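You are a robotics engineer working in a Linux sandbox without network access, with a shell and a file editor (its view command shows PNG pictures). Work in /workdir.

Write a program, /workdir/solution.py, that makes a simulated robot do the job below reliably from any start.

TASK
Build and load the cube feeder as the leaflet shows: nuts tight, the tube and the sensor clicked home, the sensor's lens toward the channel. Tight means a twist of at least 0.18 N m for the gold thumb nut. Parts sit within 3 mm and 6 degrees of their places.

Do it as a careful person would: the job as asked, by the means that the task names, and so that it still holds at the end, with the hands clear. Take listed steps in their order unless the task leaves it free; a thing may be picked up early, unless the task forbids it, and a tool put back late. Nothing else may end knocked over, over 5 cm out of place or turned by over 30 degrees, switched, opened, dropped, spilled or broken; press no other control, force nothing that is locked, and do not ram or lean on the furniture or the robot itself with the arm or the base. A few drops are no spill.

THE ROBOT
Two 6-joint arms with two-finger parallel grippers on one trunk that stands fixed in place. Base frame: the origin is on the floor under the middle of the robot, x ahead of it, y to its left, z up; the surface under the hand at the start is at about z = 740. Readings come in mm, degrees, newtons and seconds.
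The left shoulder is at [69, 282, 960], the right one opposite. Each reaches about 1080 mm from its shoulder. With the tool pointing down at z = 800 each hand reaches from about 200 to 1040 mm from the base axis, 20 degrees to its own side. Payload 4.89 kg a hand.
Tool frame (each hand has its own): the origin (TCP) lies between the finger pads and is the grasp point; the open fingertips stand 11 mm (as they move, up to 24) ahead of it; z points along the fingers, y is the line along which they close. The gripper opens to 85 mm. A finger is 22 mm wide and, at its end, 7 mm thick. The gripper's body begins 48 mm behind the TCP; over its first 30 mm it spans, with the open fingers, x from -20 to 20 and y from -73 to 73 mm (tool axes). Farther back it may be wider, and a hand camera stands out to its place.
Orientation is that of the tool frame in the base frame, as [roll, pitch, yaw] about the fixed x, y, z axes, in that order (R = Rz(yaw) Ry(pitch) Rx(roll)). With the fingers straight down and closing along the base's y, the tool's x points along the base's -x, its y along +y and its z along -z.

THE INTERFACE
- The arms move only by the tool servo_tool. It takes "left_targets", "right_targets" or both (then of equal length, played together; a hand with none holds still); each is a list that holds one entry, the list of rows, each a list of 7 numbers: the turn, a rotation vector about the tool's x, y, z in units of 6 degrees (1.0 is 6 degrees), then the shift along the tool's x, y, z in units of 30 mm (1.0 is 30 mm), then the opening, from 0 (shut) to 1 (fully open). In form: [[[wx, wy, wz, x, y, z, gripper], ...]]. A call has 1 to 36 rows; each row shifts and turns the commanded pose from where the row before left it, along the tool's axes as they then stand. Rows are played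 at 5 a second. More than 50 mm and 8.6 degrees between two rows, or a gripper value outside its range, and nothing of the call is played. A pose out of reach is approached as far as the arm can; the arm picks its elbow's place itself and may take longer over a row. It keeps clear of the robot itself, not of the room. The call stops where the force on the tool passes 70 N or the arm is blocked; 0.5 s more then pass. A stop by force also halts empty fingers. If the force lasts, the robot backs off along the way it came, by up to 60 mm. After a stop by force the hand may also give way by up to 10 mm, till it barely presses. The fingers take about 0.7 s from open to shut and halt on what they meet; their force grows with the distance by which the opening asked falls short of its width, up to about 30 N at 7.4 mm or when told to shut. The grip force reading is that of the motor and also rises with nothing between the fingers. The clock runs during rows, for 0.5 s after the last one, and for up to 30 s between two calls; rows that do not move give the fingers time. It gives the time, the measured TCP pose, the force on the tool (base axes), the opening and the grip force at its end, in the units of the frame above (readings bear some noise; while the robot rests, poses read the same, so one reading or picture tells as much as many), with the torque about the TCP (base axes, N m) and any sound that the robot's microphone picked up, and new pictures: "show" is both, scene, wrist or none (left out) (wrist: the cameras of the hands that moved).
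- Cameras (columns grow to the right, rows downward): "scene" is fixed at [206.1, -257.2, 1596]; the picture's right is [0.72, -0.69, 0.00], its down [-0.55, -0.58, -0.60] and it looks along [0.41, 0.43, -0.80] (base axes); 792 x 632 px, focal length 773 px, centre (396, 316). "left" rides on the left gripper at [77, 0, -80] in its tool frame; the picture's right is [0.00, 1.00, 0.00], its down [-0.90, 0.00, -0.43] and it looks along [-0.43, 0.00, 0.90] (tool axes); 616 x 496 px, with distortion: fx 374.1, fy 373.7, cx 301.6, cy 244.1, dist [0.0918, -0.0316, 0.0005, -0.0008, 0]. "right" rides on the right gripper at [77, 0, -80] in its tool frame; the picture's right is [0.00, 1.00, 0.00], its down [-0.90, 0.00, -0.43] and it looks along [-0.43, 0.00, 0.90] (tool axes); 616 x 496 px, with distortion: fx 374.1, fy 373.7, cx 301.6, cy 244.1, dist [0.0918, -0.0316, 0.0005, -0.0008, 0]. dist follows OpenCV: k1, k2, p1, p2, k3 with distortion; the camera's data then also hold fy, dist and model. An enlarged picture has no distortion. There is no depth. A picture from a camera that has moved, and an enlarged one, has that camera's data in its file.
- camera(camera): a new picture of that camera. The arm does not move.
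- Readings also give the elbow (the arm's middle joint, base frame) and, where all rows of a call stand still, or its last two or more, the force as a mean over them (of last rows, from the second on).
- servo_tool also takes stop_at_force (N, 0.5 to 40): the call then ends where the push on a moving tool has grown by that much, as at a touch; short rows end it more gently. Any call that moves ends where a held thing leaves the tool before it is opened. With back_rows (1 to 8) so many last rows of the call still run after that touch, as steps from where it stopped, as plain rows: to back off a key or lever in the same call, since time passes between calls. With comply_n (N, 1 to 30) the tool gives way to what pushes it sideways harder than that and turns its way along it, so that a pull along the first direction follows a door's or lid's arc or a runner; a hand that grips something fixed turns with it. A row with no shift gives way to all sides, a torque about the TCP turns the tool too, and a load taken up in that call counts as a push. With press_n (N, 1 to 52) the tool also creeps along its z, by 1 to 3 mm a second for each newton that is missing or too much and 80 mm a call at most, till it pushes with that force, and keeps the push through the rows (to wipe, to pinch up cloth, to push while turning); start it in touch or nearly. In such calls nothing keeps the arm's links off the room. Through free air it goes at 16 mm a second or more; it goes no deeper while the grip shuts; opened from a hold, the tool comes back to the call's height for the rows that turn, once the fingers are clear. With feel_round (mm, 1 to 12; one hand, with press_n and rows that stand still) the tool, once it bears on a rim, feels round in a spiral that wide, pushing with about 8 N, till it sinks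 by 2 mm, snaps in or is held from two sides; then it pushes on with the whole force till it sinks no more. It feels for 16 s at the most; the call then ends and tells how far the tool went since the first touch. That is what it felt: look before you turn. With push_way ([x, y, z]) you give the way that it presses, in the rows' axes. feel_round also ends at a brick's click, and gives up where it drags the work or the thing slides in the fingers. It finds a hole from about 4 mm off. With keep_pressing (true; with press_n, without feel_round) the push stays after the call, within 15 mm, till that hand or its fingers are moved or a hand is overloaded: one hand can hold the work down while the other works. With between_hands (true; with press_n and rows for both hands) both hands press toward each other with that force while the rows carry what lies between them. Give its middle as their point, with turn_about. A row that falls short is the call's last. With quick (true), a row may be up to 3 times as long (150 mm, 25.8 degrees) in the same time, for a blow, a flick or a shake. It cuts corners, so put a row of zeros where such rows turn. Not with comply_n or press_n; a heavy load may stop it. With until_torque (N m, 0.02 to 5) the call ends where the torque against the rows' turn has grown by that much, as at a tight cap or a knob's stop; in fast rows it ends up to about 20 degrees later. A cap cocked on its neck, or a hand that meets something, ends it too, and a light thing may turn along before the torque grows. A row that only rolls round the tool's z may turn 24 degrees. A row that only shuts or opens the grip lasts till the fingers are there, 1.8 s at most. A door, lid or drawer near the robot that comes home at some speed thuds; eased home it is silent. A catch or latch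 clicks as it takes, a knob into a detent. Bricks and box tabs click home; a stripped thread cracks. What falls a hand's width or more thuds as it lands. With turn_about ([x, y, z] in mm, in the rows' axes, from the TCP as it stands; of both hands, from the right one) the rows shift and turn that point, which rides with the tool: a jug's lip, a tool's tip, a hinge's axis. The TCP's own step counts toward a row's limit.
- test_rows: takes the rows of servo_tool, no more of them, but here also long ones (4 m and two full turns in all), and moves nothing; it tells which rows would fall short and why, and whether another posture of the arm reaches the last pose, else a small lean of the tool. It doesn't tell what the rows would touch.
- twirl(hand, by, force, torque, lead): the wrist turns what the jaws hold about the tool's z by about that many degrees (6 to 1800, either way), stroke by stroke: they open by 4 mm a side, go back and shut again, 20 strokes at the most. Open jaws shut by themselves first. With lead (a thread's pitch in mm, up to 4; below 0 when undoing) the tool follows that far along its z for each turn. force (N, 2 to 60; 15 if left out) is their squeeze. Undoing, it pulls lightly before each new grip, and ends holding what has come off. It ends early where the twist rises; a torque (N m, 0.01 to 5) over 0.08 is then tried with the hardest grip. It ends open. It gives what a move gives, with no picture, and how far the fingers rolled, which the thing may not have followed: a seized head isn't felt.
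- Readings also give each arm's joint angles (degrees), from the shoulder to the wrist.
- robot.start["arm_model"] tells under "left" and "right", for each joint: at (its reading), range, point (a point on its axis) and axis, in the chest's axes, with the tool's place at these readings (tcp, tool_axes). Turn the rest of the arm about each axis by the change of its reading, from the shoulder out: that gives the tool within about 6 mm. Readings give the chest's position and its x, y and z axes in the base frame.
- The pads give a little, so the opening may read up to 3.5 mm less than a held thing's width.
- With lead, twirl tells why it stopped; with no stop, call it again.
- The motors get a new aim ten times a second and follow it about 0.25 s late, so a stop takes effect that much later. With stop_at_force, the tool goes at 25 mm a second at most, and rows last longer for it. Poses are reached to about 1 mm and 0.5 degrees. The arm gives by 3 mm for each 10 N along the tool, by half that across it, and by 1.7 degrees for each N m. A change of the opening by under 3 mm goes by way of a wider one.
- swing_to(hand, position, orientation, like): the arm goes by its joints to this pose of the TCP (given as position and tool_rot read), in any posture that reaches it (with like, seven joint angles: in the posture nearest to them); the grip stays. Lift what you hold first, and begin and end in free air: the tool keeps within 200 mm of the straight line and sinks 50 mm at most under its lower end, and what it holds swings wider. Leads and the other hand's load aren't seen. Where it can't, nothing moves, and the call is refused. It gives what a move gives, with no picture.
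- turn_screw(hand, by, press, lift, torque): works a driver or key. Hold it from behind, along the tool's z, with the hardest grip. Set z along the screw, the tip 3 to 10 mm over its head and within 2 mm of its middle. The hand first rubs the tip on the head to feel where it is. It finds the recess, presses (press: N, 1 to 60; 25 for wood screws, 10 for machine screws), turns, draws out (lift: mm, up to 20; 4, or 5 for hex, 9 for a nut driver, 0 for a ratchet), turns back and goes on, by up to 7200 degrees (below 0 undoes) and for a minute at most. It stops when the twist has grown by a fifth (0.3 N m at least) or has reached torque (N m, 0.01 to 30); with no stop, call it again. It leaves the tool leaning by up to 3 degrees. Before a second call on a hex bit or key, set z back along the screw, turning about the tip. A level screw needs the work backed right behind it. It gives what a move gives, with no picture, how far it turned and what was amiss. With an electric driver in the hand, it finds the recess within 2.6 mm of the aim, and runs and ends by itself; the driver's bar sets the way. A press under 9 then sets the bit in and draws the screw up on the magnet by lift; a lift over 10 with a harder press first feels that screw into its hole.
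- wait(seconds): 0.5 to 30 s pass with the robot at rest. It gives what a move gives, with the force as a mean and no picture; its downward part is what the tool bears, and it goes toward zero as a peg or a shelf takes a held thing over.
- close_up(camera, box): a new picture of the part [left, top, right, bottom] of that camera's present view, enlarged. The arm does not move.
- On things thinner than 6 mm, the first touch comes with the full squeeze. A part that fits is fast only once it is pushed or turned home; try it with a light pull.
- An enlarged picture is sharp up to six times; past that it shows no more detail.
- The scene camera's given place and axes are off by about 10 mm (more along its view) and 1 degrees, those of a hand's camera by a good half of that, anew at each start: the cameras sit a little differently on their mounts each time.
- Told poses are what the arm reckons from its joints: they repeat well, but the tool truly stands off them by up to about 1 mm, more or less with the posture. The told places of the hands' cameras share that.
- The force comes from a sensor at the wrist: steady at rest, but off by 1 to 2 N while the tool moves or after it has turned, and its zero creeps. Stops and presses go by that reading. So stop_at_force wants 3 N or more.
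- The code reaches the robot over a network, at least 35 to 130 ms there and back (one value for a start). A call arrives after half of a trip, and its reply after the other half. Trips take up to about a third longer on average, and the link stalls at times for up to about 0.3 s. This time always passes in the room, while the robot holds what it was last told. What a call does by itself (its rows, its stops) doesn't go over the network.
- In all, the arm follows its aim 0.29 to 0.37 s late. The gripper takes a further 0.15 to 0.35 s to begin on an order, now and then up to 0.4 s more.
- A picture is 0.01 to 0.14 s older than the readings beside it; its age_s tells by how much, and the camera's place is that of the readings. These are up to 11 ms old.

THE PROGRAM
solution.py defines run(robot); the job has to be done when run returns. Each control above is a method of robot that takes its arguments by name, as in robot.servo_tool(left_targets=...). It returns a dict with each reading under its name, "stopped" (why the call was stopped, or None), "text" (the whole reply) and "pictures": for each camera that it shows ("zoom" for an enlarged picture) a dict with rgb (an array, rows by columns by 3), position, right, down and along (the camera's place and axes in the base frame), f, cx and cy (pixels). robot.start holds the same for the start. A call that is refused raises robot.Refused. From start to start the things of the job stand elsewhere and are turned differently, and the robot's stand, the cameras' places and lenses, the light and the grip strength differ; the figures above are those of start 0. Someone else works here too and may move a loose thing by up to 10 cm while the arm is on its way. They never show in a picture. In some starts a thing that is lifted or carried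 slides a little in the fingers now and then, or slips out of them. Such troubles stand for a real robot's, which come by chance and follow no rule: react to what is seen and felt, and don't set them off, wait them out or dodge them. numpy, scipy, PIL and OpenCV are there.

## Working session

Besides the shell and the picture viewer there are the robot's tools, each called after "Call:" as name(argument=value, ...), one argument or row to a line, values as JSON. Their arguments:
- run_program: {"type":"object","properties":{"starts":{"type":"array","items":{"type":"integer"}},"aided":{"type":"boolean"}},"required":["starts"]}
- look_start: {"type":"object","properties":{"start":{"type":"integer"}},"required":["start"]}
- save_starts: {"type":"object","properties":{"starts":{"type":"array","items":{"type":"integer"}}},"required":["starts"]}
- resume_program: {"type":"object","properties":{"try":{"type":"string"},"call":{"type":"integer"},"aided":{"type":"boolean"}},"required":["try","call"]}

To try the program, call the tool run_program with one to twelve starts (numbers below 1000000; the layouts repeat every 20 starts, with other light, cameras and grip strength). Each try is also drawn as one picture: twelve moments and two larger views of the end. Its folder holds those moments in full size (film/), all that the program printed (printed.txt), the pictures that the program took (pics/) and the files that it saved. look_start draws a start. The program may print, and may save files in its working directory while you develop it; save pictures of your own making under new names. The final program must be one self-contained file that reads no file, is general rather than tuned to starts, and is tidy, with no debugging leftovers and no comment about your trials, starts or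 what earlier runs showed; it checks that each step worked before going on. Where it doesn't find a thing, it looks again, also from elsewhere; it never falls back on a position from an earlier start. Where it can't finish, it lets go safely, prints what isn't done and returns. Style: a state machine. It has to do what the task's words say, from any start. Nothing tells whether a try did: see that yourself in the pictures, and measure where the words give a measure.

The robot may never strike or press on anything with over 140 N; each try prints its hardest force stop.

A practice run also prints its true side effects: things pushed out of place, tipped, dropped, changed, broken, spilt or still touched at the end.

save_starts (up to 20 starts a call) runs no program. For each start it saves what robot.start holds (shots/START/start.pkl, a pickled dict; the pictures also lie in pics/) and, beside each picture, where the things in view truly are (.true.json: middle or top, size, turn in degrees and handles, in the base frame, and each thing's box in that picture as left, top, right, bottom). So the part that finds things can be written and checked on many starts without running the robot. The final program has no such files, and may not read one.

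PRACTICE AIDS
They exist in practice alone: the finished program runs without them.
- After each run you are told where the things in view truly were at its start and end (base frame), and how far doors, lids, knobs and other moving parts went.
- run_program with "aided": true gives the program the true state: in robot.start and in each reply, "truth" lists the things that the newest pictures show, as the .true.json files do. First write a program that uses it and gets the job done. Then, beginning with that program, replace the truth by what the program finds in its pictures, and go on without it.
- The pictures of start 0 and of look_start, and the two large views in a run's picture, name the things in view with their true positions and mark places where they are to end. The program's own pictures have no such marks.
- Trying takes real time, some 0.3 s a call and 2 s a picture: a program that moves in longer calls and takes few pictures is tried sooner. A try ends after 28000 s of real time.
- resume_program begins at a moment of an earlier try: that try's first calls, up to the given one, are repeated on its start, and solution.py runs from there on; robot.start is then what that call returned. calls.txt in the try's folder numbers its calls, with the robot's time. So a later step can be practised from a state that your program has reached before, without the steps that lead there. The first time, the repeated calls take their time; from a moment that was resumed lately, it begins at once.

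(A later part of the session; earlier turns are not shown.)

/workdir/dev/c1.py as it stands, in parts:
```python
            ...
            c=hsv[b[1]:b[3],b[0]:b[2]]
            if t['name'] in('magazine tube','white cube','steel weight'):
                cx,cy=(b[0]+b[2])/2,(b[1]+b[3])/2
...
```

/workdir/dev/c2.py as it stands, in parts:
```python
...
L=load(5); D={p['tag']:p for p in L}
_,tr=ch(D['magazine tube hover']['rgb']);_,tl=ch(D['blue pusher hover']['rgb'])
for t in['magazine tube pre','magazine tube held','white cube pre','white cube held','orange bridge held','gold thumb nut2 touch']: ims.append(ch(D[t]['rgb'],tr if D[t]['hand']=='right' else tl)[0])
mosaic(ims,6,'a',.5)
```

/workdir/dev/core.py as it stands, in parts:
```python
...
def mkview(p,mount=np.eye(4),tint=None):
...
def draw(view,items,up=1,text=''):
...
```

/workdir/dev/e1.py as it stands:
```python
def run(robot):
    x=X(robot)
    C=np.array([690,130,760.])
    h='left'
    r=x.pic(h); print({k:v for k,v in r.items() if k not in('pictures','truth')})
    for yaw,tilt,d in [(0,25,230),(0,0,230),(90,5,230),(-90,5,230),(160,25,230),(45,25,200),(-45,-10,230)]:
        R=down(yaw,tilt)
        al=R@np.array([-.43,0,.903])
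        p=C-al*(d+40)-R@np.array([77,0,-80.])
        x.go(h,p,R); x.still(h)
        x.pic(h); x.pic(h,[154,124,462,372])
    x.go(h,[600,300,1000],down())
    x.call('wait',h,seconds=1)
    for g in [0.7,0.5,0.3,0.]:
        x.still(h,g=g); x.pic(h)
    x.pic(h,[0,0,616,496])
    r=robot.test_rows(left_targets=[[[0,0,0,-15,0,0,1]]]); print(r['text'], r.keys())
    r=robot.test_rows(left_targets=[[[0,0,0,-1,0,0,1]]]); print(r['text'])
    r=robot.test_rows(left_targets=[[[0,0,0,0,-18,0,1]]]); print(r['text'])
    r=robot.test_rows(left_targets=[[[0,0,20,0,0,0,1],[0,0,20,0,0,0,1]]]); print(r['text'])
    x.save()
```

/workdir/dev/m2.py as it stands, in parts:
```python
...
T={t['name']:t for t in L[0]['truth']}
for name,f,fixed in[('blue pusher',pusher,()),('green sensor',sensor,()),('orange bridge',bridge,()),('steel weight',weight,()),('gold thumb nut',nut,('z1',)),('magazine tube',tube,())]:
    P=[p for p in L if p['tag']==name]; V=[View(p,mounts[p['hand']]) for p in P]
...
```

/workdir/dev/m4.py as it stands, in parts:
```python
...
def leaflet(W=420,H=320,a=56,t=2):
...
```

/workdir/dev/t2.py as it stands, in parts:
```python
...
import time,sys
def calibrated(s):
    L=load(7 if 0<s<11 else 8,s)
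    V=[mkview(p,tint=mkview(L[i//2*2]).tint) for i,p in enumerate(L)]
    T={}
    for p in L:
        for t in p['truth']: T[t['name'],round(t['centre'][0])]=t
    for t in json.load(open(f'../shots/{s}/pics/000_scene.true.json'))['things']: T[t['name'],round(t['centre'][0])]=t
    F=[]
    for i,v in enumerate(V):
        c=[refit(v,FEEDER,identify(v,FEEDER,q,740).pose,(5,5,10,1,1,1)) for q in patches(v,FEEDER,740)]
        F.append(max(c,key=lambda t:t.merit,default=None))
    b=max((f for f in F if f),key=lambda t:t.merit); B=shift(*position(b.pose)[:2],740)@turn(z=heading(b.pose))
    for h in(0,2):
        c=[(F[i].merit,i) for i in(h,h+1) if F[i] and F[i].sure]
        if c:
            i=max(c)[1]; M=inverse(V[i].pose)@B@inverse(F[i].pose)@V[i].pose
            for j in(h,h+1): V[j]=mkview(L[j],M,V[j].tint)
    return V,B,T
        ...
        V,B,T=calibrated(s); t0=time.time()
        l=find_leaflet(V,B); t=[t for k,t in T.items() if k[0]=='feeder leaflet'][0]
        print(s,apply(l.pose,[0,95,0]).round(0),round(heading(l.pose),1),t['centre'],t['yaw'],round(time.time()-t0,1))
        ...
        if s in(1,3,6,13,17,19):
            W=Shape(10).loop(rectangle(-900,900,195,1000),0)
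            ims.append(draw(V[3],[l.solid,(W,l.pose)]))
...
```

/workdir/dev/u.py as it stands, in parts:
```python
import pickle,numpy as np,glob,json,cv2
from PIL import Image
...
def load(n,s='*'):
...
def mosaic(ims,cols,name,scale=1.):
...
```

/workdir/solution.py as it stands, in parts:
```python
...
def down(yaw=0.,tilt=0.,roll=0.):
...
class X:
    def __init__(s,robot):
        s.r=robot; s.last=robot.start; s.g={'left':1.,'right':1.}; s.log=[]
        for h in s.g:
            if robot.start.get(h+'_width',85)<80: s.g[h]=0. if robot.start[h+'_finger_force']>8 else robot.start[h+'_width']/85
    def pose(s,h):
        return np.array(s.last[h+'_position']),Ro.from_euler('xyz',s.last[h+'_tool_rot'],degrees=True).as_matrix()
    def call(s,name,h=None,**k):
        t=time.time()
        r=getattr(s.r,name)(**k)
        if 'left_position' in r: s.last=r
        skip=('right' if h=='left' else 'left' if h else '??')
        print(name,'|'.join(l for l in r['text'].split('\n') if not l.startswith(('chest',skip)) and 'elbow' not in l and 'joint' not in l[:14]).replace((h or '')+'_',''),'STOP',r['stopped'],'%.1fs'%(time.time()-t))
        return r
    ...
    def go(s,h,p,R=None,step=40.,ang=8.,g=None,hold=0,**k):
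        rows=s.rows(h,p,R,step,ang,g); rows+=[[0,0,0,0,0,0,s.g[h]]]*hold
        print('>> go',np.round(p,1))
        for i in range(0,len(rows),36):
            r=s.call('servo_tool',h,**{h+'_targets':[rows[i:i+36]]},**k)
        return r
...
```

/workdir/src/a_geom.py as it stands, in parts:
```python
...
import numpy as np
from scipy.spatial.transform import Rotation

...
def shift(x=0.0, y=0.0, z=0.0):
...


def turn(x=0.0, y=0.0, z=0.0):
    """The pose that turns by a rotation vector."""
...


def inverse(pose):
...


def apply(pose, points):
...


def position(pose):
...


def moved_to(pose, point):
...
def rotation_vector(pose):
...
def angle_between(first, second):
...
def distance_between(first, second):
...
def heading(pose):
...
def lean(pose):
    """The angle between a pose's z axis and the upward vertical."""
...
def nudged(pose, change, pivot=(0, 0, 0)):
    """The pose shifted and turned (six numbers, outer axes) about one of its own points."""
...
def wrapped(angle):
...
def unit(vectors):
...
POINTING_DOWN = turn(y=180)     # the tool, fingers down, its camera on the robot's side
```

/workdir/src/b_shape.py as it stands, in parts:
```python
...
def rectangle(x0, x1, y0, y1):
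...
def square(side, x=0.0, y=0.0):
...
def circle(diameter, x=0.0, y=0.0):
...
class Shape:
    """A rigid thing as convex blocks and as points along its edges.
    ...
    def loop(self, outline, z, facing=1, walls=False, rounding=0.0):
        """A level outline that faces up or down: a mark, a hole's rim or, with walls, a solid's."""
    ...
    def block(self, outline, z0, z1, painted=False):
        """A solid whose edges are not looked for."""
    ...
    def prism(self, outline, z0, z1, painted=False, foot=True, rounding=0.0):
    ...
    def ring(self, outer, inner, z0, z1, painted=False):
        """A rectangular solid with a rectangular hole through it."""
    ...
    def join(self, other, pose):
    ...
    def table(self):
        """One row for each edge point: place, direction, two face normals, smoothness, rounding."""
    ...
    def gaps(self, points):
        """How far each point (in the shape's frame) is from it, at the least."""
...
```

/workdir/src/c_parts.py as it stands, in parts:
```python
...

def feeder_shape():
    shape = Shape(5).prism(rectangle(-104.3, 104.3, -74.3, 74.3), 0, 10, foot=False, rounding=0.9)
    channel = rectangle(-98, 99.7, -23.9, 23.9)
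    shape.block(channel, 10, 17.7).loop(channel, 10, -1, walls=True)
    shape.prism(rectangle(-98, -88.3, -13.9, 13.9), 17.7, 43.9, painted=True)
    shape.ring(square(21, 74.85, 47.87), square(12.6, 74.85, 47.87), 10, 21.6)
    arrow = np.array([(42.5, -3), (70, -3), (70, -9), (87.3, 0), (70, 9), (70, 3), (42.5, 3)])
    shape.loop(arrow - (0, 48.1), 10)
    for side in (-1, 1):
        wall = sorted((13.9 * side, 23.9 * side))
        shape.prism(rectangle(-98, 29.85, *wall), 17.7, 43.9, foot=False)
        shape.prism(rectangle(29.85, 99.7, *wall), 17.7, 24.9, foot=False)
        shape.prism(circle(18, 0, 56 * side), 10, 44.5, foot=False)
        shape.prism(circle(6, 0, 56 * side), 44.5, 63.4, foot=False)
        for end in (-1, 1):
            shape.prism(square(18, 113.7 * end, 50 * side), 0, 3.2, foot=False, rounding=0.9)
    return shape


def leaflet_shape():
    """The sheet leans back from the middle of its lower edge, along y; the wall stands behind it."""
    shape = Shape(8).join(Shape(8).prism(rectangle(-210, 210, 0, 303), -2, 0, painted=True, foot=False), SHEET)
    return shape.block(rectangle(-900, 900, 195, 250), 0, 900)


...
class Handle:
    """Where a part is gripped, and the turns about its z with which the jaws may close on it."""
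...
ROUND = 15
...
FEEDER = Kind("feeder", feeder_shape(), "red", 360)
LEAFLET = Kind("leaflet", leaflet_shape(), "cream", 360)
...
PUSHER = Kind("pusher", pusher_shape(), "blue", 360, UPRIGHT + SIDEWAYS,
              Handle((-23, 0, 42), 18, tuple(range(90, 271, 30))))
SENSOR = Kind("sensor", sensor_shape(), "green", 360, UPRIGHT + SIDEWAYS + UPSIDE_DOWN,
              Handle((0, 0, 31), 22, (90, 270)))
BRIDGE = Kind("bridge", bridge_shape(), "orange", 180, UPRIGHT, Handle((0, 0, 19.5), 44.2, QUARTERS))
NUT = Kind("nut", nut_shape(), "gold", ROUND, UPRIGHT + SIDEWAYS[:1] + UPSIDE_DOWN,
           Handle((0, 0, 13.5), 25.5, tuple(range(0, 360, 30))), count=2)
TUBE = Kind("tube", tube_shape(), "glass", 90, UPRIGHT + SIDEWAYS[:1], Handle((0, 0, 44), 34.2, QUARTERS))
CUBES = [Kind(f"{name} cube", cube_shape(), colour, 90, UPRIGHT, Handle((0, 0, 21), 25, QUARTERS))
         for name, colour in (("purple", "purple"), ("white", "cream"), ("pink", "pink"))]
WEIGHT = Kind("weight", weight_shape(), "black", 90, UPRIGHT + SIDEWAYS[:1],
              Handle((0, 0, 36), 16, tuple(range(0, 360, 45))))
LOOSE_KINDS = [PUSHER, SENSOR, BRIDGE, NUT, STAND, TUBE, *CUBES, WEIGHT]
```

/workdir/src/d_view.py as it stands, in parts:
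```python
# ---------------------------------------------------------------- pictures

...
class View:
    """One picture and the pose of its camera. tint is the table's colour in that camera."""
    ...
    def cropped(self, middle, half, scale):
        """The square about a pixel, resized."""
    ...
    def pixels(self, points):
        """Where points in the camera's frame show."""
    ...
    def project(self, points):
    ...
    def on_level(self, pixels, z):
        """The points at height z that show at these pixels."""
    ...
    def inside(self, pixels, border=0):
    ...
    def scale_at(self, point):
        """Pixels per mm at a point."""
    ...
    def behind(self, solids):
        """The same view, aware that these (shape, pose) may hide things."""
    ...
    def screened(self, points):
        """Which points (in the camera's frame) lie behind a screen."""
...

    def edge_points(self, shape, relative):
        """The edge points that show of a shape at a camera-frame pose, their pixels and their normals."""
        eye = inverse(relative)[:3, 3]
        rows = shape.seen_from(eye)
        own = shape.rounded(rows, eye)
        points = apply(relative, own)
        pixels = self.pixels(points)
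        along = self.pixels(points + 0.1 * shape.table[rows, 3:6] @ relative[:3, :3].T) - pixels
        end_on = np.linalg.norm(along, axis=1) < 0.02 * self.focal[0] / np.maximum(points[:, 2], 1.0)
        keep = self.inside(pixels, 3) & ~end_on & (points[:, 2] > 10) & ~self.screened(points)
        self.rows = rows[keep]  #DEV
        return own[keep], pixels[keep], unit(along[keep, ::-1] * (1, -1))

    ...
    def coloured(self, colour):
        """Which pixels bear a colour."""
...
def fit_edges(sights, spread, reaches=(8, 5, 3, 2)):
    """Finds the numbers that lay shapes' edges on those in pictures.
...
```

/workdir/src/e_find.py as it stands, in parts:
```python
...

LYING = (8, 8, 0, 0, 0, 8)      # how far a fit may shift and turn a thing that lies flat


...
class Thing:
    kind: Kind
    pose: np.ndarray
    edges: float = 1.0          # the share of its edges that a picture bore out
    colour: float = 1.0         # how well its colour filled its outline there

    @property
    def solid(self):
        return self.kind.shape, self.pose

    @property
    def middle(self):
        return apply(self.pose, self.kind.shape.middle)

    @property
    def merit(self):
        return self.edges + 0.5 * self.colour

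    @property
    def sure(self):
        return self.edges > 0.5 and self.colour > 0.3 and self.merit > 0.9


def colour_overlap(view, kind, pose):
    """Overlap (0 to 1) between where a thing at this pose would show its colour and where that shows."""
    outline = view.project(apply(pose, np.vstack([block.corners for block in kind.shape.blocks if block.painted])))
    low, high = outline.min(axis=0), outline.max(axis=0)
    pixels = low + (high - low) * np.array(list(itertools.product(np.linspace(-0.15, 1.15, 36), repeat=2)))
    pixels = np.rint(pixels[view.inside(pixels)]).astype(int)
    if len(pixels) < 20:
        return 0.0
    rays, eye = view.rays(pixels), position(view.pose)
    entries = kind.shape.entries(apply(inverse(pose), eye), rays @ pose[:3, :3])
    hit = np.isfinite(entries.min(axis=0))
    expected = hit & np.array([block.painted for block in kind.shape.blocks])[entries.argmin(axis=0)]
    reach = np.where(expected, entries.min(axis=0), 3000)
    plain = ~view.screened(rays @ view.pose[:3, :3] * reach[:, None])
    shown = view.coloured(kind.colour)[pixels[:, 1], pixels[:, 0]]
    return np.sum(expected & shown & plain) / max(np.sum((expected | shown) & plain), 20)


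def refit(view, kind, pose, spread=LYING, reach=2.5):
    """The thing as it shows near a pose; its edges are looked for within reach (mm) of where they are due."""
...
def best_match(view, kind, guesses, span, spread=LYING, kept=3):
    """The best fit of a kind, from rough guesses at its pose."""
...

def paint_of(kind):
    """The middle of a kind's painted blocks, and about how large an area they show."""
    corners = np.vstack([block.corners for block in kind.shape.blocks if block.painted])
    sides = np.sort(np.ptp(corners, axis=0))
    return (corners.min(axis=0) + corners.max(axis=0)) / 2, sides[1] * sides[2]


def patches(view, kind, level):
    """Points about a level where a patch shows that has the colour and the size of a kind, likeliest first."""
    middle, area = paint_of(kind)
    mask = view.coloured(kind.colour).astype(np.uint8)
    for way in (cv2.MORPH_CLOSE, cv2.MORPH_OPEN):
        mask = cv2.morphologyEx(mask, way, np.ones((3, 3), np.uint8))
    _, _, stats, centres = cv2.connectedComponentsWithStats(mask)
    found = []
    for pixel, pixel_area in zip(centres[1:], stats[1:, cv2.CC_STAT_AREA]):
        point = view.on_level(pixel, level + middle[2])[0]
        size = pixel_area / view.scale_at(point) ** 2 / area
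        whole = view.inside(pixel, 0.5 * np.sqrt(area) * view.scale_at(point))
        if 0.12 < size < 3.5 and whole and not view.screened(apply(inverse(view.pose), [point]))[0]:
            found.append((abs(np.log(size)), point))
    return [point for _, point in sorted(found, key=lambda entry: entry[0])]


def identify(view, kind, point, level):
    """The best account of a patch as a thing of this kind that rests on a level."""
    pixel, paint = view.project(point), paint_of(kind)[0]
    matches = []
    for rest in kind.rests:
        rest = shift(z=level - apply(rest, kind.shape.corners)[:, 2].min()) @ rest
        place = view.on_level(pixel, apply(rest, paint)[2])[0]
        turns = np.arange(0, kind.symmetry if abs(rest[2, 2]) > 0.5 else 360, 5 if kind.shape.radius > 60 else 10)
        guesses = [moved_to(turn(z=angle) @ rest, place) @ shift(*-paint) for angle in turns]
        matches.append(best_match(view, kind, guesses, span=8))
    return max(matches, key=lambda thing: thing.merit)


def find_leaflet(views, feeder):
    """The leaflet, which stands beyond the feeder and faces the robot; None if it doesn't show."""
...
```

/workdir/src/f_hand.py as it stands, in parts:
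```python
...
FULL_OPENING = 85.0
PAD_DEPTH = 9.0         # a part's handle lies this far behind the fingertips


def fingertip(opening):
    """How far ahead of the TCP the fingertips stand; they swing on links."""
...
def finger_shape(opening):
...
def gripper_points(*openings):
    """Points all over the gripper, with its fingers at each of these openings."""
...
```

View /workdir/pics/a.png

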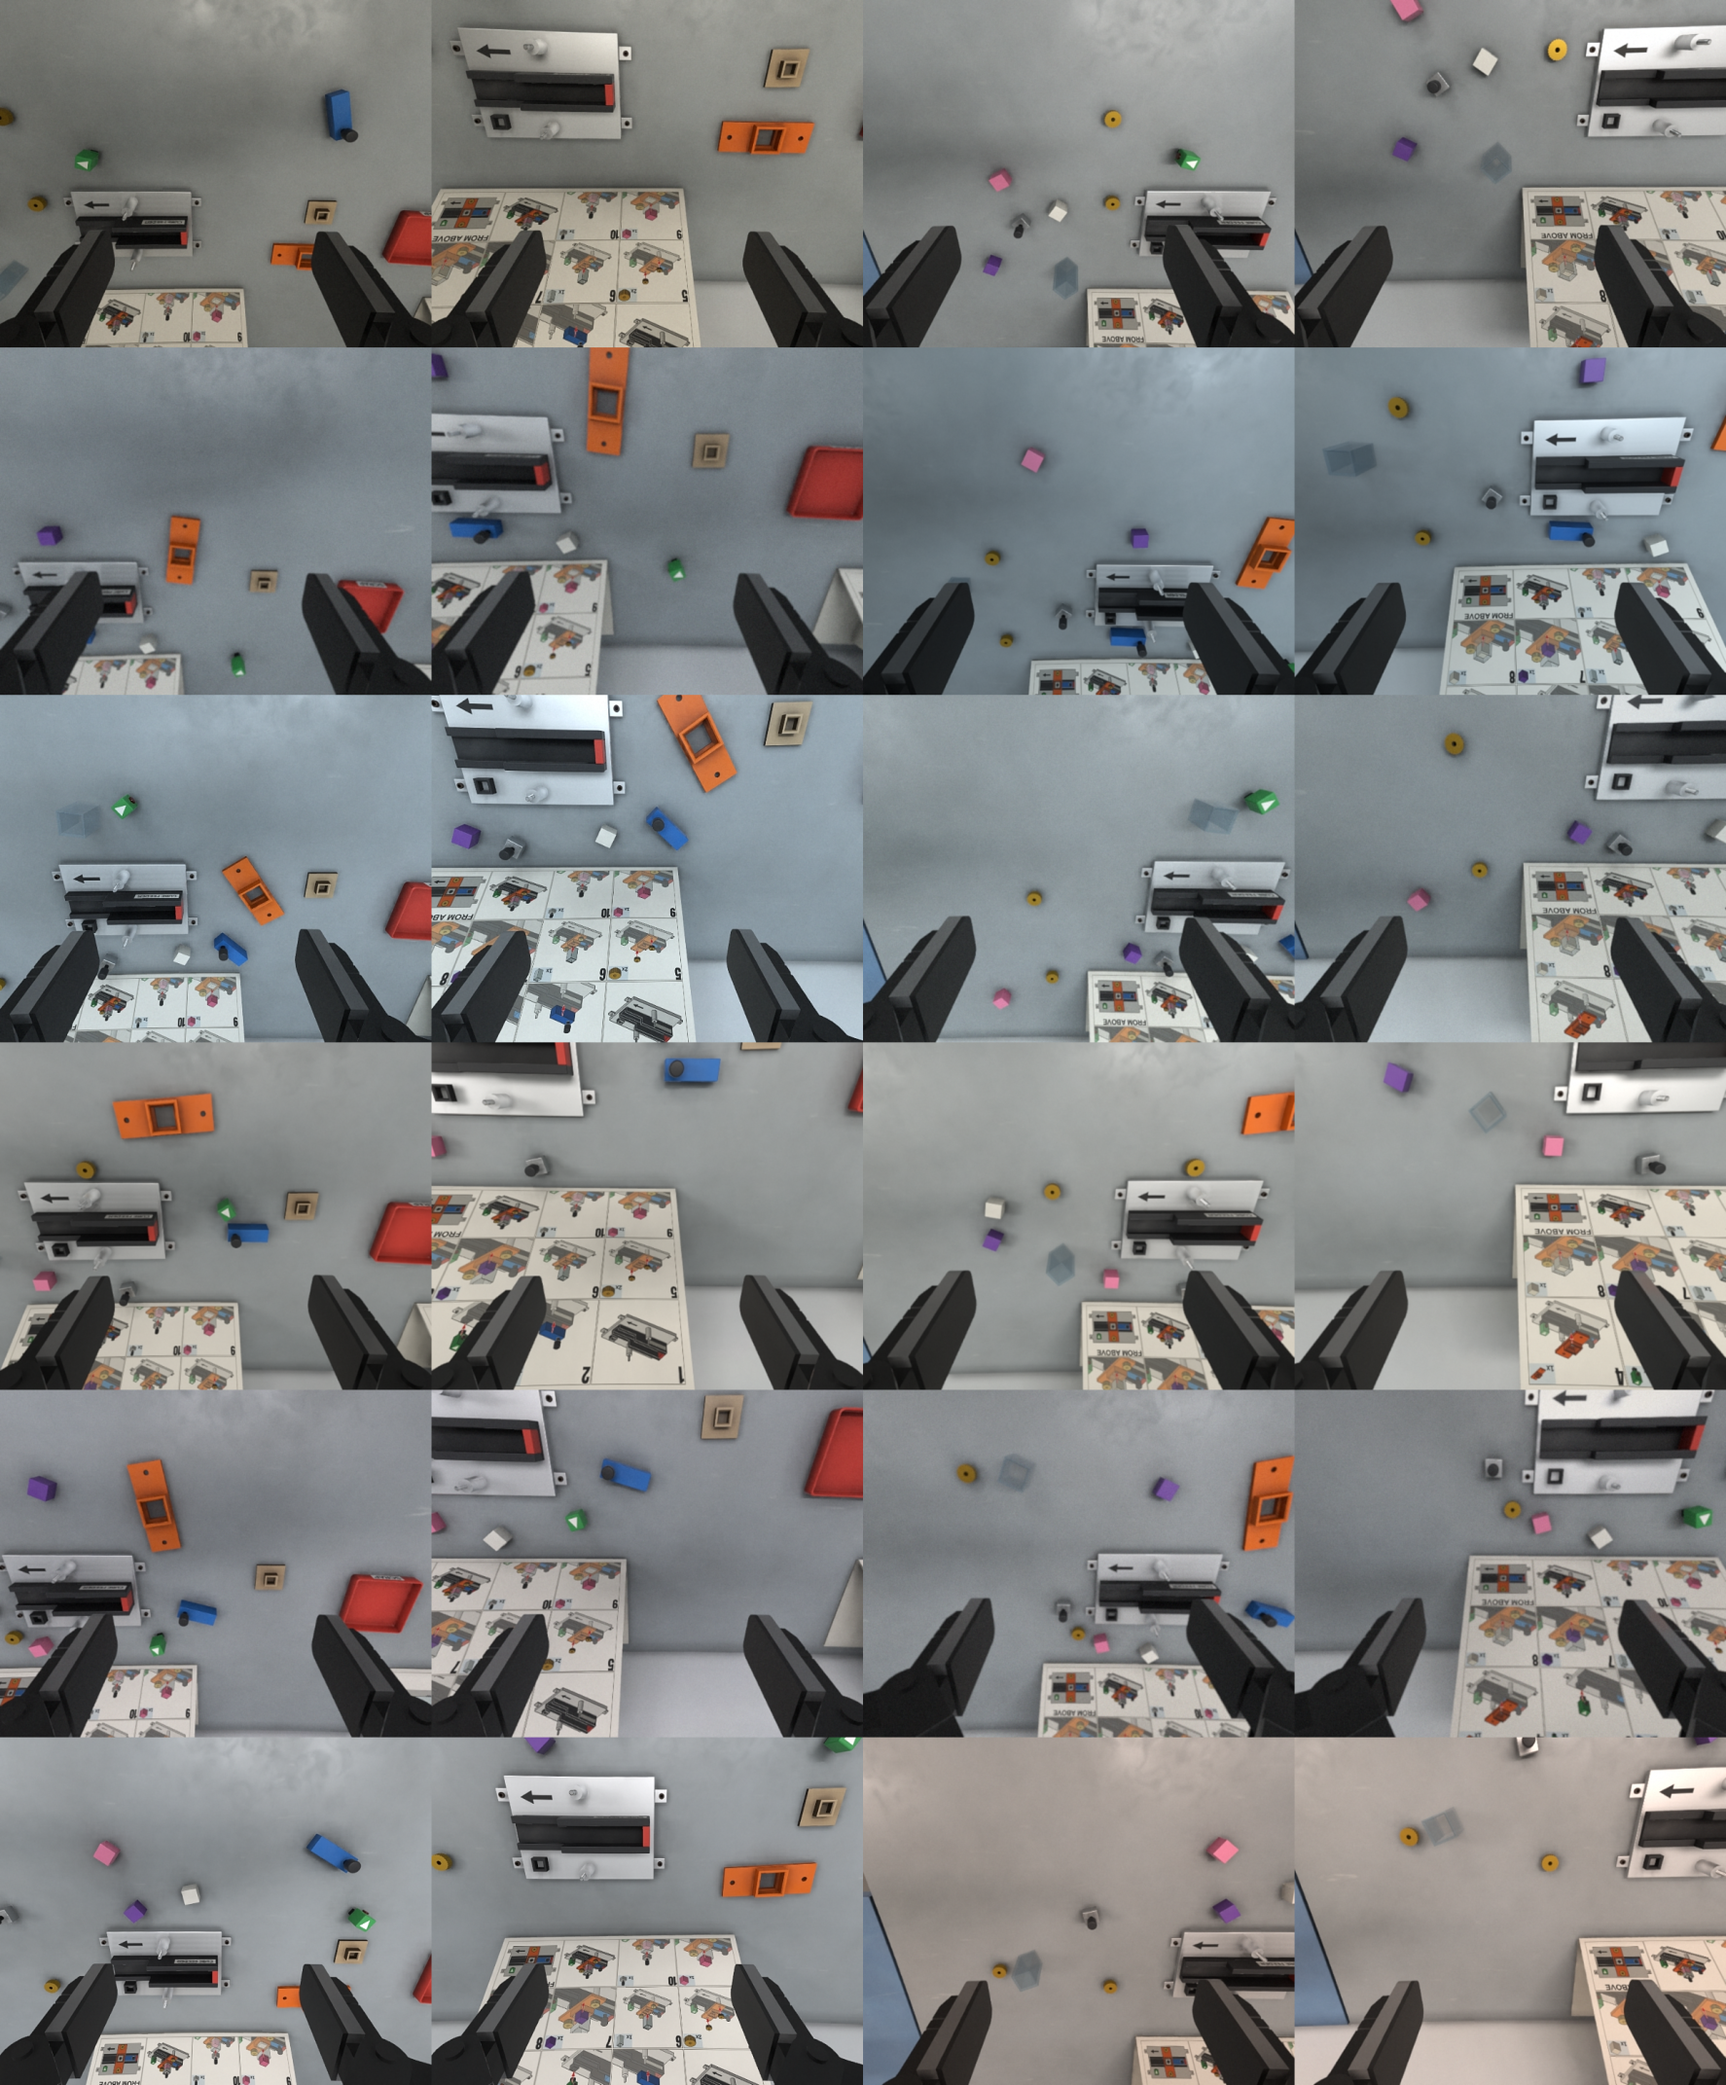

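```bash
cd /workdir/dev; rm ../pics/a.png; sed -i 's/W=Shape(10).loop(rectangle(-900,900,195,1000),0)/W=Shape(10).loop(rectangle(-900,900,195,1000),0).block(square(1),0,1)/; s/mosaic(ims,3,.a.)/mosaic(ims,3,"a",.7)/' t2.py; python t2.py | paste - -
```

```text
leaflet merit 62.747962951660156	0 [982. 140. 740.] -90.7 [979.0, 137.0, 873.0] -91.0 1.3
leaflet merit 84.5932846069336	1 [1011.  110.  740.] -89.6 [1011.0, 114.0, 873.0] -90.0 1.3
leaflet merit 75.01530075073242	2 [1068.  -14.  740.] -88.1 [1069.0, -20.0, 873.0] -88.0 1.3
leaflet merit 81.5608959197998	3 [978. 102. 740.] -90.0 [974.0, 110.0, 873.0] -90.0 1.3
leaflet merit 78.17984390258789	4 [1019.   50.  740.] -90.6 [1024.0, 49.0, 873.0] -91.0 1.3
leaflet merit 86.71491241455078	5 [1021.  108.  740.] -89.7 [1024.0, 110.0, 873.0] -90.0 1.3
leaflet merit 80.87333679199219	6 [930.  94. 740.] -90.5 [926.0, 94.0, 873.0] -91.0 1.3
leaflet merit 84.39441299438477	7 [973.  12. 740.] -90.1 [974.0, 10.0, 873.0] -90.0 1.3
leaflet merit 78.8355541229248	8 [1010.  147.  740.] -93.2 [1007.0, 149.0, 873.0] -93.0 1.3
leaflet merit 86.3653564453125	9 [983.  82. 740.] -89.9 [976.0, 83.0, 873.0] -91.0 1.3
leaflet merit 81.61810874938965	10 [1025.   47.  740.] -89.3 [1031.0, 41.0, 873.0] -90.0 1.3
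leaflet merit 94.39825057983398	11 [929.  66. 740.] -89.4 [924.0, 60.0, 873.0] -90.0 1.3
leaflet merit 74.10656261444092	12 [963. -21. 740.] -94.0 [967.0, -11.0, 873.0] -94.0 1.3
leaflet merit 77.51866626739502	13 [1036.  219.  740.] -88.8 [1028.0, 205.0, 873.0] -89.0 1.2
leaflet merit 79.94877052307129	14 [907.   2. 740.] -93.3 [908.0, 1.0, 873.0] -93.0 1.3
leaflet merit 82.19377136230469	15 [1018.   67.  740.] -86.1 [1017.0, 67.0, 873.0] -86.0 1.3
leaflet merit 81.60945510864258	16 [1019.   90.  740.] -92.6 [1022.0, 97.0, 873.0] -93.0 1.2
leaflet merit 74.85095500946045	17 [863. -37. 740.] -85.8 [865.0, -35.0, 873.0] -86.0 1.3
leaflet merit 80.24576759338379	18 [920. 107. 740.] -89.8 [918.0, 111.0, 873.0] -90.0 1.3
leaflet merit 79.60648250579834	19 [884. -33. 740.] -90.6 [891.0, -29.0, 873.0] -91.0 1.2
```

View /workdir/pics/a.png

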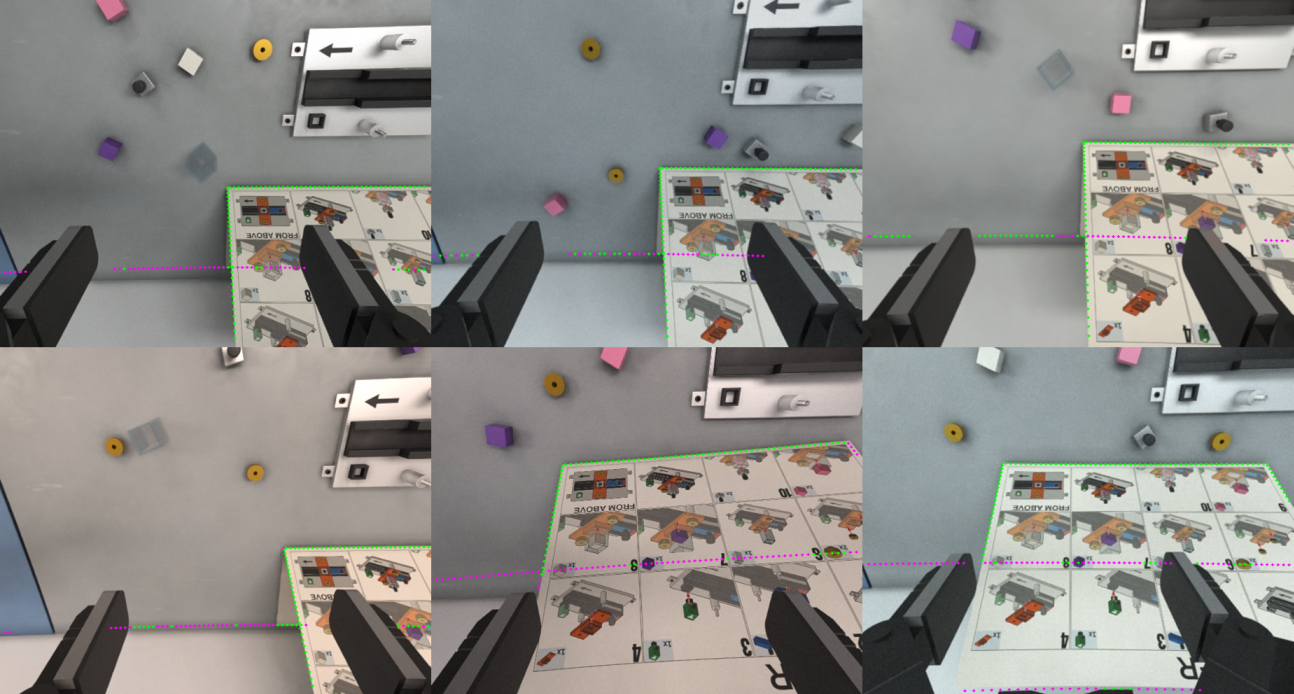

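```bash
cd /workdir/dev; cat > t3.py <<'EOF'
from core import *
import time,sys
from multiprocessing import Pool
D=pickle.load(open('t2.pkl','rb'))
def tname(k): return {'pusher':'blue pusher','bridge':'orange bridge','weight':'steel weight','nut':'gold thumb nut','tube':'magazine tube','sensor':'green sensor'}.get(k.name,k.name)
def one(s):
    cv2.setNumThreads(1)
    L=load(7 if 0<s<11 else 8,s); P,B,T,l=D[s]; rec=[]; hit=set()
    for i,p in enumerate(L):
        v=mkview(p); v=mkview(p,inverse(v.pose)@P[i][0],P[i][1]).behind([(FEEDER.shape,B),(LEAFLET.shape,l)])
        for k in LOOSE_KINDS:
            for rank,q in enumerate(patches(v,k,740)):
                if np.linalg.norm(q-position(B))>560: continue
                z=v.cropped(v.project(q),2.5*k.shape.radius*v.scale_at(q),1.5)
                t=identify(z,k,q,740)
                c=[(np.linalg.norm(np.array(u['centre'])-t.middle),key) for key,u in T.items() if key[0]==tname(k)]
                d,key=min(c); e=(heading(t.pose)-T[key]['yaw']+k.symmetry/2)%k.symmetry-k.symmetry/2
                st='false' if d>25 else 'ok' if lean(t.pose)<5 and abs(e)<8 else 'wrongpose'
                if st=='ok' and t.sure: hit.add(key)
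                rec.append((s,i,k.name,st,t.edges,t.colour,t.sure,rank,cv2.resize(draw(z,[t.solid],2,f'{s} {i} {k.name[:6]} {st[:2]}'),(200,200))))
    return rec,[(s,k) for k in T if k not in hit and k[0] not in('feeder leaflet','scrap tray','black thumb nut')]
with Pool(2) as p: R=p.map(one,range(20))
rec=sum((r[0] for r in R),[]); print('missed',sum((r[1] for r in R),[]))
for k in LOOSE_KINDS:
    for st in('ok','wrongpose','false'):
        x=np.array([r[4:7] for r in rec if r[2]==k.name and r[3]==st],float)
        if len(x): print(k.name,st,len(x),'sure',x[:,2].sum(),'edges',np.percentile(x[:,0],[0,10,50,100]).round(2),'col',np.percentile(x[:,1],[0,10,50,100]).round(2))
bad=[r[-1] for r in rec if (r[3]=='ok')!=r[6]]
mosaic(bad[:48],8,'a')
EOF
time OMP_NUM_THREADS=1 python t3.py
```

```text
missed [(19, ('magazine tube', 506))]
pusher ok 34 sure 34.0 edges [0.62 0.71 0.9  1.  ] col [0.77 0.85 0.91 0.97]
pusher false 1 sure 0.0 edges [0.6 0.6 0.6 0.6] col [0.2 0.2 0.2 0.2]
sensor ok 35 sure 35.0 edges [0.81 0.86 0.92 1.  ] col [0.74 0.79 0.85 0.9 ]
sensor wrongpose 1 sure 1.0 edges [0.81 0.81 0.81 0.81] col [0.81 0.81 0.81 0.81]
bridge ok 35 sure 34.0 edges [0.46 0.65 0.74 0.9 ] col [0.83 0.93 0.95 0.97]
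bridge false 3 sure 0.0 edges [0.25 0.25 0.27 0.31] col [0.36 0.39 0.52 0.6 ]
nut ok 85 sure 85.0 edges [0.69 0.81 0.93 1.  ] col [0.79 0.83 0.87 0.96]
sensor stand ok 34 sure 34.0 edges [0.83 0.91 0.95 1.  ] col [0.86 0.87 0.9  0.96]
tube ok 30 sure 27.0 edges [0.59 0.6  0.82 0.99] col [0.42 0.6  0.92 0.97]
tube wrongpose 1 sure 0.0 edges [0.51 0.51 0.51 0.51] col [0.52 0.52 0.52 0.52]
tube false 31 sure 0.0 edges [0.28 0.35 0.44 0.67] col [0.07 0.1  0.17 0.3 ]
purple cube ok 49 sure 49.0 edges [0.83 0.9  0.94 1.  ] col [0.9  0.91 0.93 0.98]
white cube ok 39 sure 39.0 edges [0.77 0.8  0.91 1.  ] col [0.74 0.81 0.91 0.96]
white cube false 137 sure 8.0 edges [0.   0.34 0.46 0.82] col [0.   0.06 0.17 0.85]
pink cube ok 38 sure 38.0 edges [0.78 0.86 0.93 1.  ] col [0.9  0.92 0.95 0.98]
weight ok 44 sure 42.0 edges [0.5  0.74 0.82 0.95] col [0.21 0.75 0.83 0.93]
weight wrongpose 5 sure 0.0 edges [0.38 0.39 0.46 0.5 ] col [0.1  0.1  0.14 0.45]
weight false 225 sure 52.0 edges [0.29 0.41 0.52 0.89] col [0.   0.1  0.29 0.97]
real	3m37.689s
user	6m46.400s
sys	0m0.497s
```

View /workdir/pics/a.png

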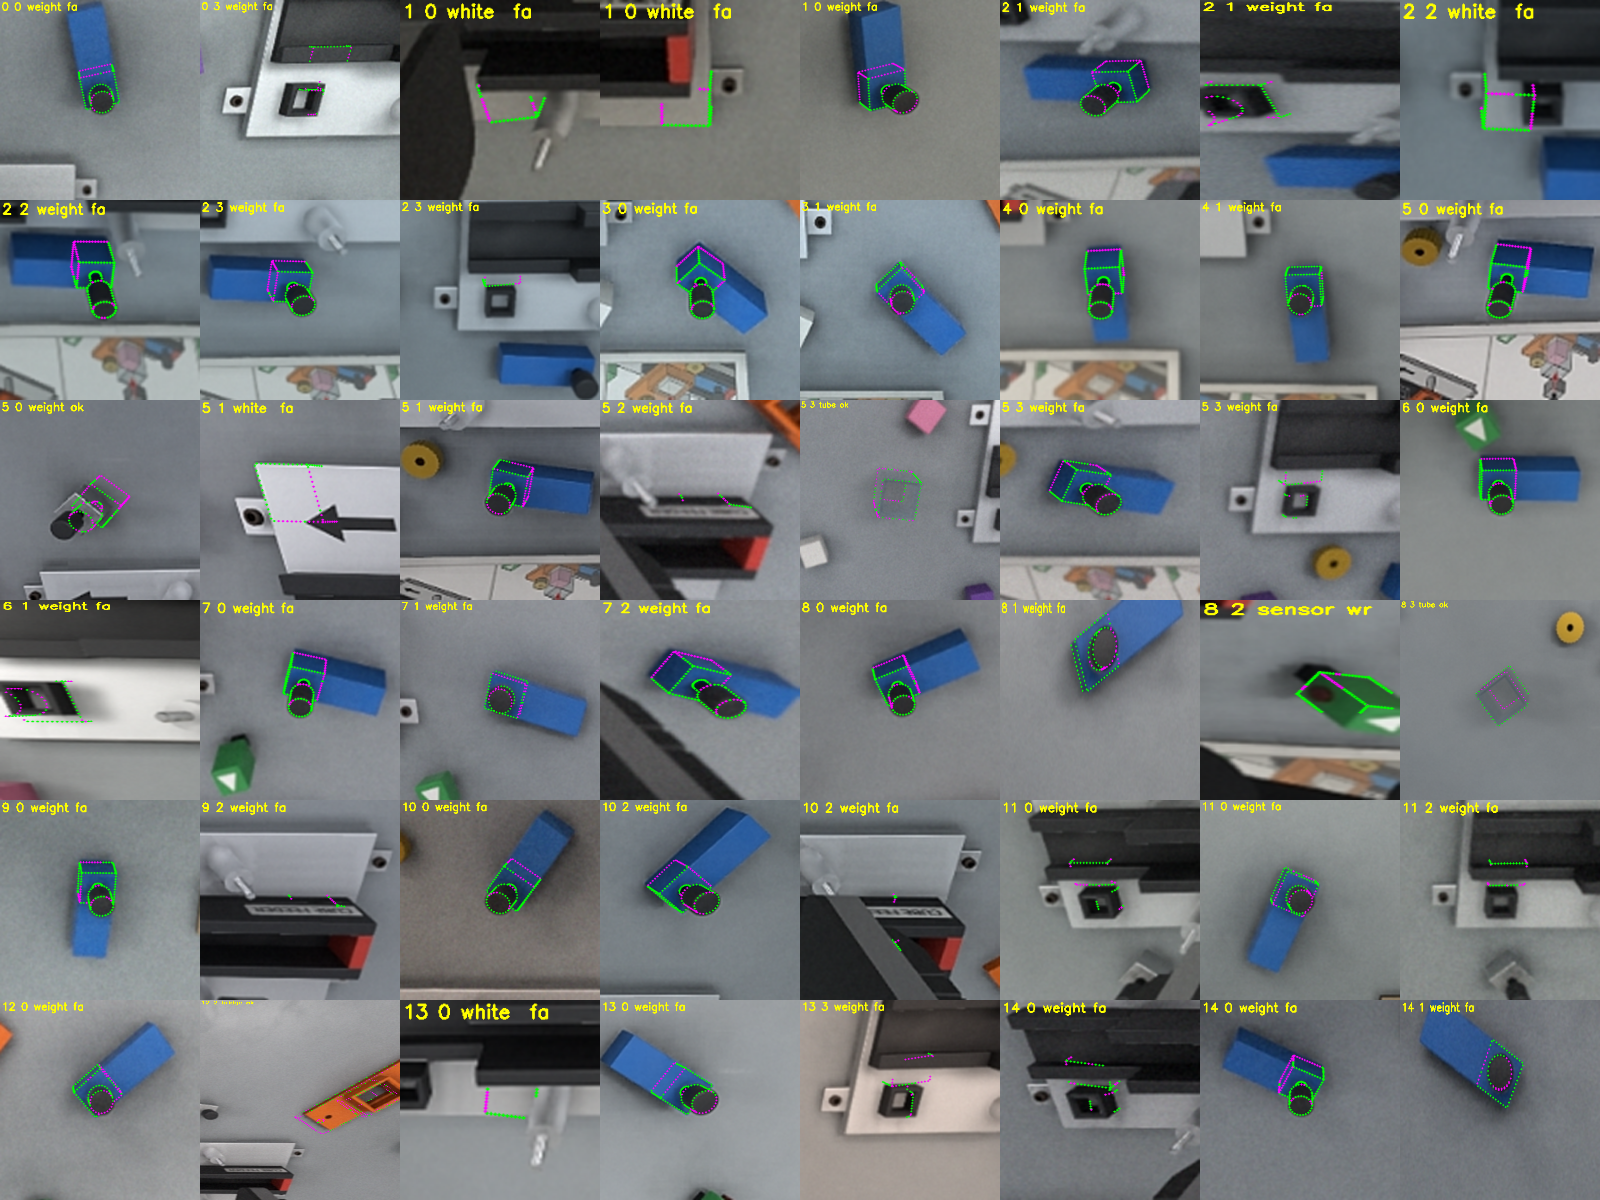

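```bash
cd /workdir; python - <<'EOF'
s=open('src/c_parts.py').read()
a=s.index("def feeder_shape"); b=s.index("def leaflet_shape")
s=s[:a]+'''def feeder_shape():
    shape = Shape(5).prism(rectangle(-104.3, 104.3, -74.3, 74.3), 0, 10.4, foot=False, rounding=0.9)
    channel = rectangle(-98, 99.7, -23.9, 23.9)
    shape.block(channel, 10.4, 18).loop(channel, 10.4, -1, walls=True)
    shape.prism(rectangle(-98, -88.3, -13.9, 13.9), 18, 44.3, painted=True)
    shape.ring(square(21, 74.85, 47.87), square(12.6, 74.85, 47.87), 10.4, 22)
    arrow = np.array([(42.5, -3), (70, -3), (70, -9), (87.3, 0), (70, 9), (70, 3), (42.5, 3)])
    shape.loop(arrow - (0, 48.1), 10.4)
    for side in (-1, 1):
        wall = sorted((13.9 * side, 23.9 * side))
        shape.prism(rectangle(-98, 29.85, *wall), 18, 44.3, foot=False)
        shape.prism(rectangle(29.85, 99.7, *wall), 18, 25.3, foot=False)
        shape.prism(circle(18, 0, 56 * side), 10.4, 44.9, foot=False)
        shape.prism(circle(6, 0, 56 * side), 44.9, 63.8, foot=False)
        for end in (-1, 1):
            shape.prism(square(18, 113.7 * end, 50 * side), 0, 3.6, foot=False, rounding=0.9)
    return shape


'''+s[b:]
s=s.replace("Handle((0, 0, 19.5), 44.2","Handle((0, 0, 20), 44.2")
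s+='''class Joint(Enum):
    LAID = auto()
    CLICKED = auto()
    SCREWED = auto()
    DROPPED = auto()


@dataclass(frozen=True)
class Step:
    """One step of the leaflet. The seat, and the rim that the part passes first, are in the frame of its base."""
    title: str
    kind: Kind
    joint: Joint
    base: Kind
    seat: tuple
    rim: float


STEPS = [
    Step("pusher in the channel", PUSHER, Joint.LAID, FEEDER, (-51.4, 0, 18), 44.5),
    Step("sensor clicked into its socket", SENSOR, Joint.CLICKED, FEEDER, (74.85, 47.87, 10), 22),
    Step("bridge on the studs", BRIDGE, Joint.LAID, FEEDER, (0, 0, 45), 65),
    Step("first nut tight", NUT, Joint.SCREWED, FEEDER, (0, -56, 53), 65),
    Step("second nut tight", NUT, Joint.SCREWED, FEEDER, (0, 56, 53), 65),
    Step("tube clicked into the bridge", TUBE, Joint.CLICKED, BRIDGE, (0, 0, 8), 22),
    *(Step(f"{cube.name} in the tube", cube, Joint.DROPPED, BRIDGE, (0, 0, 25 * layer - 27), 70)
      for layer, cube in enumerate(CUBES)),
    Step("weight on the cubes", WEIGHT, Joint.LAID, BRIDGE, (0, 0, 48), 70),
]


'''
open('src/c_parts.py','w').write(s)

s=open('src/e_find.py').read()
s=s.replace('''    shown = view.coloured(kind.colour)[pixels[:, 1], pixels[:, 0]]
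    return np.sum(expected & shown & plain) / max(np.sum((expected | shown) & plain), 20)''','''    shown = view.coloured(kind.colour)[pixels[:, 1], pixels[:, 0]]
    vivid = hit & view.coloured("vivid")[pixels[:, 1], pixels[:, 0]]
    return np.sum(expected & shown & plain) / max(np.sum((expected | shown | vivid) & plain), 20)''')
s=s.replace("reach = np.where(expected, entries","reach = np.where(hit, entries")
a=s.index("def patches"); b=s.index("def identify")
s=s[:a]+'''def patches(view, kind, level):
    """Points where a patch of a kind's colour and size shows against a free level, likeliest first."""
    middle, area = paint_of(kind)
    mask = view.coloured(kind.colour).astype(np.uint8)
    for way in (cv2.MORPH_CLOSE, cv2.MORPH_OPEN):
        mask = cv2.morphologyEx(mask, way, np.ones((3, 3), np.uint8))
    _, _, stats, centres = cv2.connectedComponentsWithStats(mask)
    found = []
    for pixel, pixel_area in zip(centres[1:], stats[1:, cv2.CC_STAT_AREA]):
        point = view.on_level(pixel, level + middle[2])[0]
        size = pixel_area / view.scale_at(point) ** 2 / area
        whole = view.inside(pixel, kind.shape.radius * view.scale_at(point))
        if 0.12 < size < 3.5 and whole and view.shows(view.on_level(pixel, level + 2))[0]:
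            found.append((abs(np.log(size)), point))
    return [point for _, point in sorted(found, key=lambda entry: entry[0])]


'''+s[b:]
s=s.replace('''    @property
    def merit(self):''','''    @property
    def corners(self):
        return apply(self.pose, self.kind.shape.corners)

    @property
    def merit(self):''')
open('src/e_find.py','w').write(s)

s=open('src/d_view.py').read()
s=s.replace('''    def edge_points(self''','''    def shows(self, points):
        """Which points (in the base frame) are in plain view."""
        return self.inside(self.project(points)) & ~self.screened(apply(inverse(self.pose), points))

    def edge_points(self''')
s=s.replace("        self.rows = rows[keep]  #DEV\n","        self.rows = rows[keep]  #DEV\n")
open('src/d_view.py','w').write(s)

s=open('src/f_hand.py').read()
s=s.replace('''PAD_DEPTH = 9.0         # a part's handle lies this far behind the fingertips
''','')
s+='''def grip_pose(handle, twist, pitch):
    """The tool in a part's frame. A slanting grip is shallower, to keep the pads' corners clear."""
    depth = 9 - 6 * abs(np.sin(np.radians(2 * pitch)))
    return (shift(*handle.point) @ turn(z=twist) @ POINTING_DOWN @ turn(y=pitch)
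            @ shift(z=depth - fingertip(handle.width)))


'''
open('src/f_hand.py','w').write(s)
EOF
cat > src/g_arm.py <<'EOF'
# ---------------------------------------------------------------- one arm

class Setback(Exception):
    """Something went otherwise than planned."""


class Arm:
    def __init__(self, robot, name):
        self.robot, self.name, self.reply = robot, name, robot.start
        self.side = 1 if name == "left" else -1
        self.home = shift(480, 480 * self.side, 1060) @ POINTING_DOWN
        self.opening = FULL_OPENING     # as last asked for
        self.heard_click = False

        model = robot.start["arm_model"][name]
        joints, across = np.array([*model["point"], model["tcp"]], float), np.array(model["axis"][1])
        links = np.linalg.norm(np.cross(np.diff(joints, axis=0), across), axis=1)
        self.shoulder = joints[0] + robot.start["chest position"]
        self.offset = (joints[5] - joints[0]) @ across
        self.length, self.wrist_link, self.tool_length = links[2] + links[3], links[5], links[6]

        self.tint = np.full(3, 128, np.float32)
        self.correction = np.eye(4)     # the camera's true pose in the frame of its told pose
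        self.first_picture = robot.start["pictures"][name]
        self.mount = inverse(self.pose) @ told_pose(self.first_picture)

    # readings

    def reading(self, name):
        return np.array(self.reply[f"{self.name}_{name}"], float)

    @property
    def pose(self):
        roll, pitch, yaw = self.reading("tool_rot")
        return shift(*self.reading("position")) @ turn(z=yaw) @ turn(y=pitch) @ turn(x=roll)

    @property
    def width(self):
        return float(self.reading("width"))

    @property
    def holds(self):
        return self.opening == 0 and self.width > 4

    # reach

    def posture(self, pose):
        """The heading of the arm's plane, and the point where the forearm ends."""
        wrist = apply(pose, (0, 0, -self.tool_length)) - self.shoulder
        angle = np.arctan2(wrist[1], wrist[0]) - np.arcsin(np.clip(self.offset / np.hypot(*wrist[:2]), -1, 1))
        forward = unit(np.cross(pose[:3, 2], (-np.sin(angle), np.cos(angle), 0)))
        return np.degrees(angle), self.shoulder + wrist - self.wrist_link * forward

    def stretch(self, pose):
        """The share of its length to which the arm is stretched."""
        span = np.sum((self.posture(pose)[1] - self.shoulder) ** 2) - self.offset ** 2
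        return np.sqrt(max(span, 0)) / self.length

    def coordinates(self, pose):
        """Position, slant about x and y, and yaw; a straight line in these never winds the wrist up."""
        axis = np.cross((0, 0, -1), pose[:3, 2])
        slant = unit(axis) * (180 - lean(pose))
        bearing = self.posture(pose)[0]
        yaw = bearing + wrapped(heading(turn(*-slant) @ pose @ POINTING_DOWN) - bearing)
        return np.array([*position(pose), *slant[:2], yaw])

    def winding(self, pose):
        """About how far the last joint is from its middle."""
        return self.coordinates(pose)[5] - self.posture(pose)[0]

    def reaches(self, pose, slack=0.0):
        return (lean(pose) > 123 - 4 * slack and 0.3 < self.stretch(pose) < 0.975 + 0.012 * slack
                and abs(self.winding(pose)) < 160 + 8 * slack)

    def path(self, waypoints, stride=45.0, swing=8.0):
        """Poses a row apart, from where the tool is through the waypoints."""
        poses = [self.pose]
        for waypoint in waypoints:
            start, end = self.coordinates(poses[-1]), self.coordinates(waypoint)
            count = max(np.linalg.norm((end - start)[:3]) / stride, np.linalg.norm((end - start)[3:]) / swing * 1.2)
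            for x, y, z, slant_x, slant_y, yaw in np.linspace(start, end, int(np.ceil(count)) + 1)[1:]:
                poses.append(shift(x, y, z) @ turn(slant_x, slant_y) @ turn(z=yaw) @ POINTING_DOWN)
        return poses

    # moves

    def call(self, control, **arguments):
        """Calls one of the robot's controls; returns why it stopped early, or None."""
        self.reply = getattr(self.robot, control)(**arguments)
        sounds = " ".join(line for line in self.reply["text"].splitlines() if line.startswith("heard"))
        self.heard_click |= "snap" in sounds or "click" in sounds
        return self.reply["stopped"]

    def play(self, poses, rest=0, **options):
        """Moves through the poses and stands still for some rows; returns why it stopped early, or None."""
        steps = [inverse(before) @ after for before, after in itertools.pairwise(poses)] + [np.eye(4)] * rest
        rows = np.array([[*rotation_vector(step) / 6, *position(step) / 30, self.opening / FULL_OPENING]
                         for step in steps]).tolist()
        held, stopped = self.holds, None
        while rows and not stopped:
            stopped = self.call("servo_tool", **{f"{self.name}_targets": [rows[:36]]}, **options)
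            rows = rows[36:]
        if held and not self.holds:
            raise Setback("the fingers are empty")
        return stopped

    def move(self, *waypoints, stride=45.0):
        """Moves through free air."""
        stopped = self.play(self.path(waypoints, stride), rest=2)
        if stopped:
            raise Setback(f"the move was stopped: {stopped}")
        if distance_between(self.pose, waypoints[-1]) > 10 or angle_between(self.pose, waypoints[-1]) > 5:
            raise Setback("the move fell short")

    def settle(self, pose):
        """Moves to a nearby pose as exactly as the arm can."""
        for _ in range(4):
            self.move(pose, stride=10)
            print("   settle", np.round(position(self.pose) - position(pose), 2), round(angle_between(self.pose, pose), 2))  #DEV
            if np.linalg.norm((self.pose - pose)[:2, 3]) < 0.3 and angle_between(self.pose, pose) < 0.5:
                break

    def feel_to(self, pose, force=5.0, stride=2.0):
        """Moves slowly toward a pose; tells whether it met something on the way."""
        return bool(self.play(self.path([pose], stride, swing=2), rest=1, stop_at_force=force))

    def press(self, force, rows=6, **options):
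        """Presses straight down."""
        self.play([], rest=rows, press_n=force, push_way=(-self.pose[2, :3]).tolist(), **options)

    def set_jaws(self, opening):
        self.opening = float(min(opening, FULL_OPENING))
        self.play([], rest=1)

    # the hand's camera

    def view_of(self, picture, told):
        lens = picture.get("dist")
        view = View(np.asarray(picture["rgb"], np.float32), np.array([picture["f"], picture.get("fy") or picture["f"]]),
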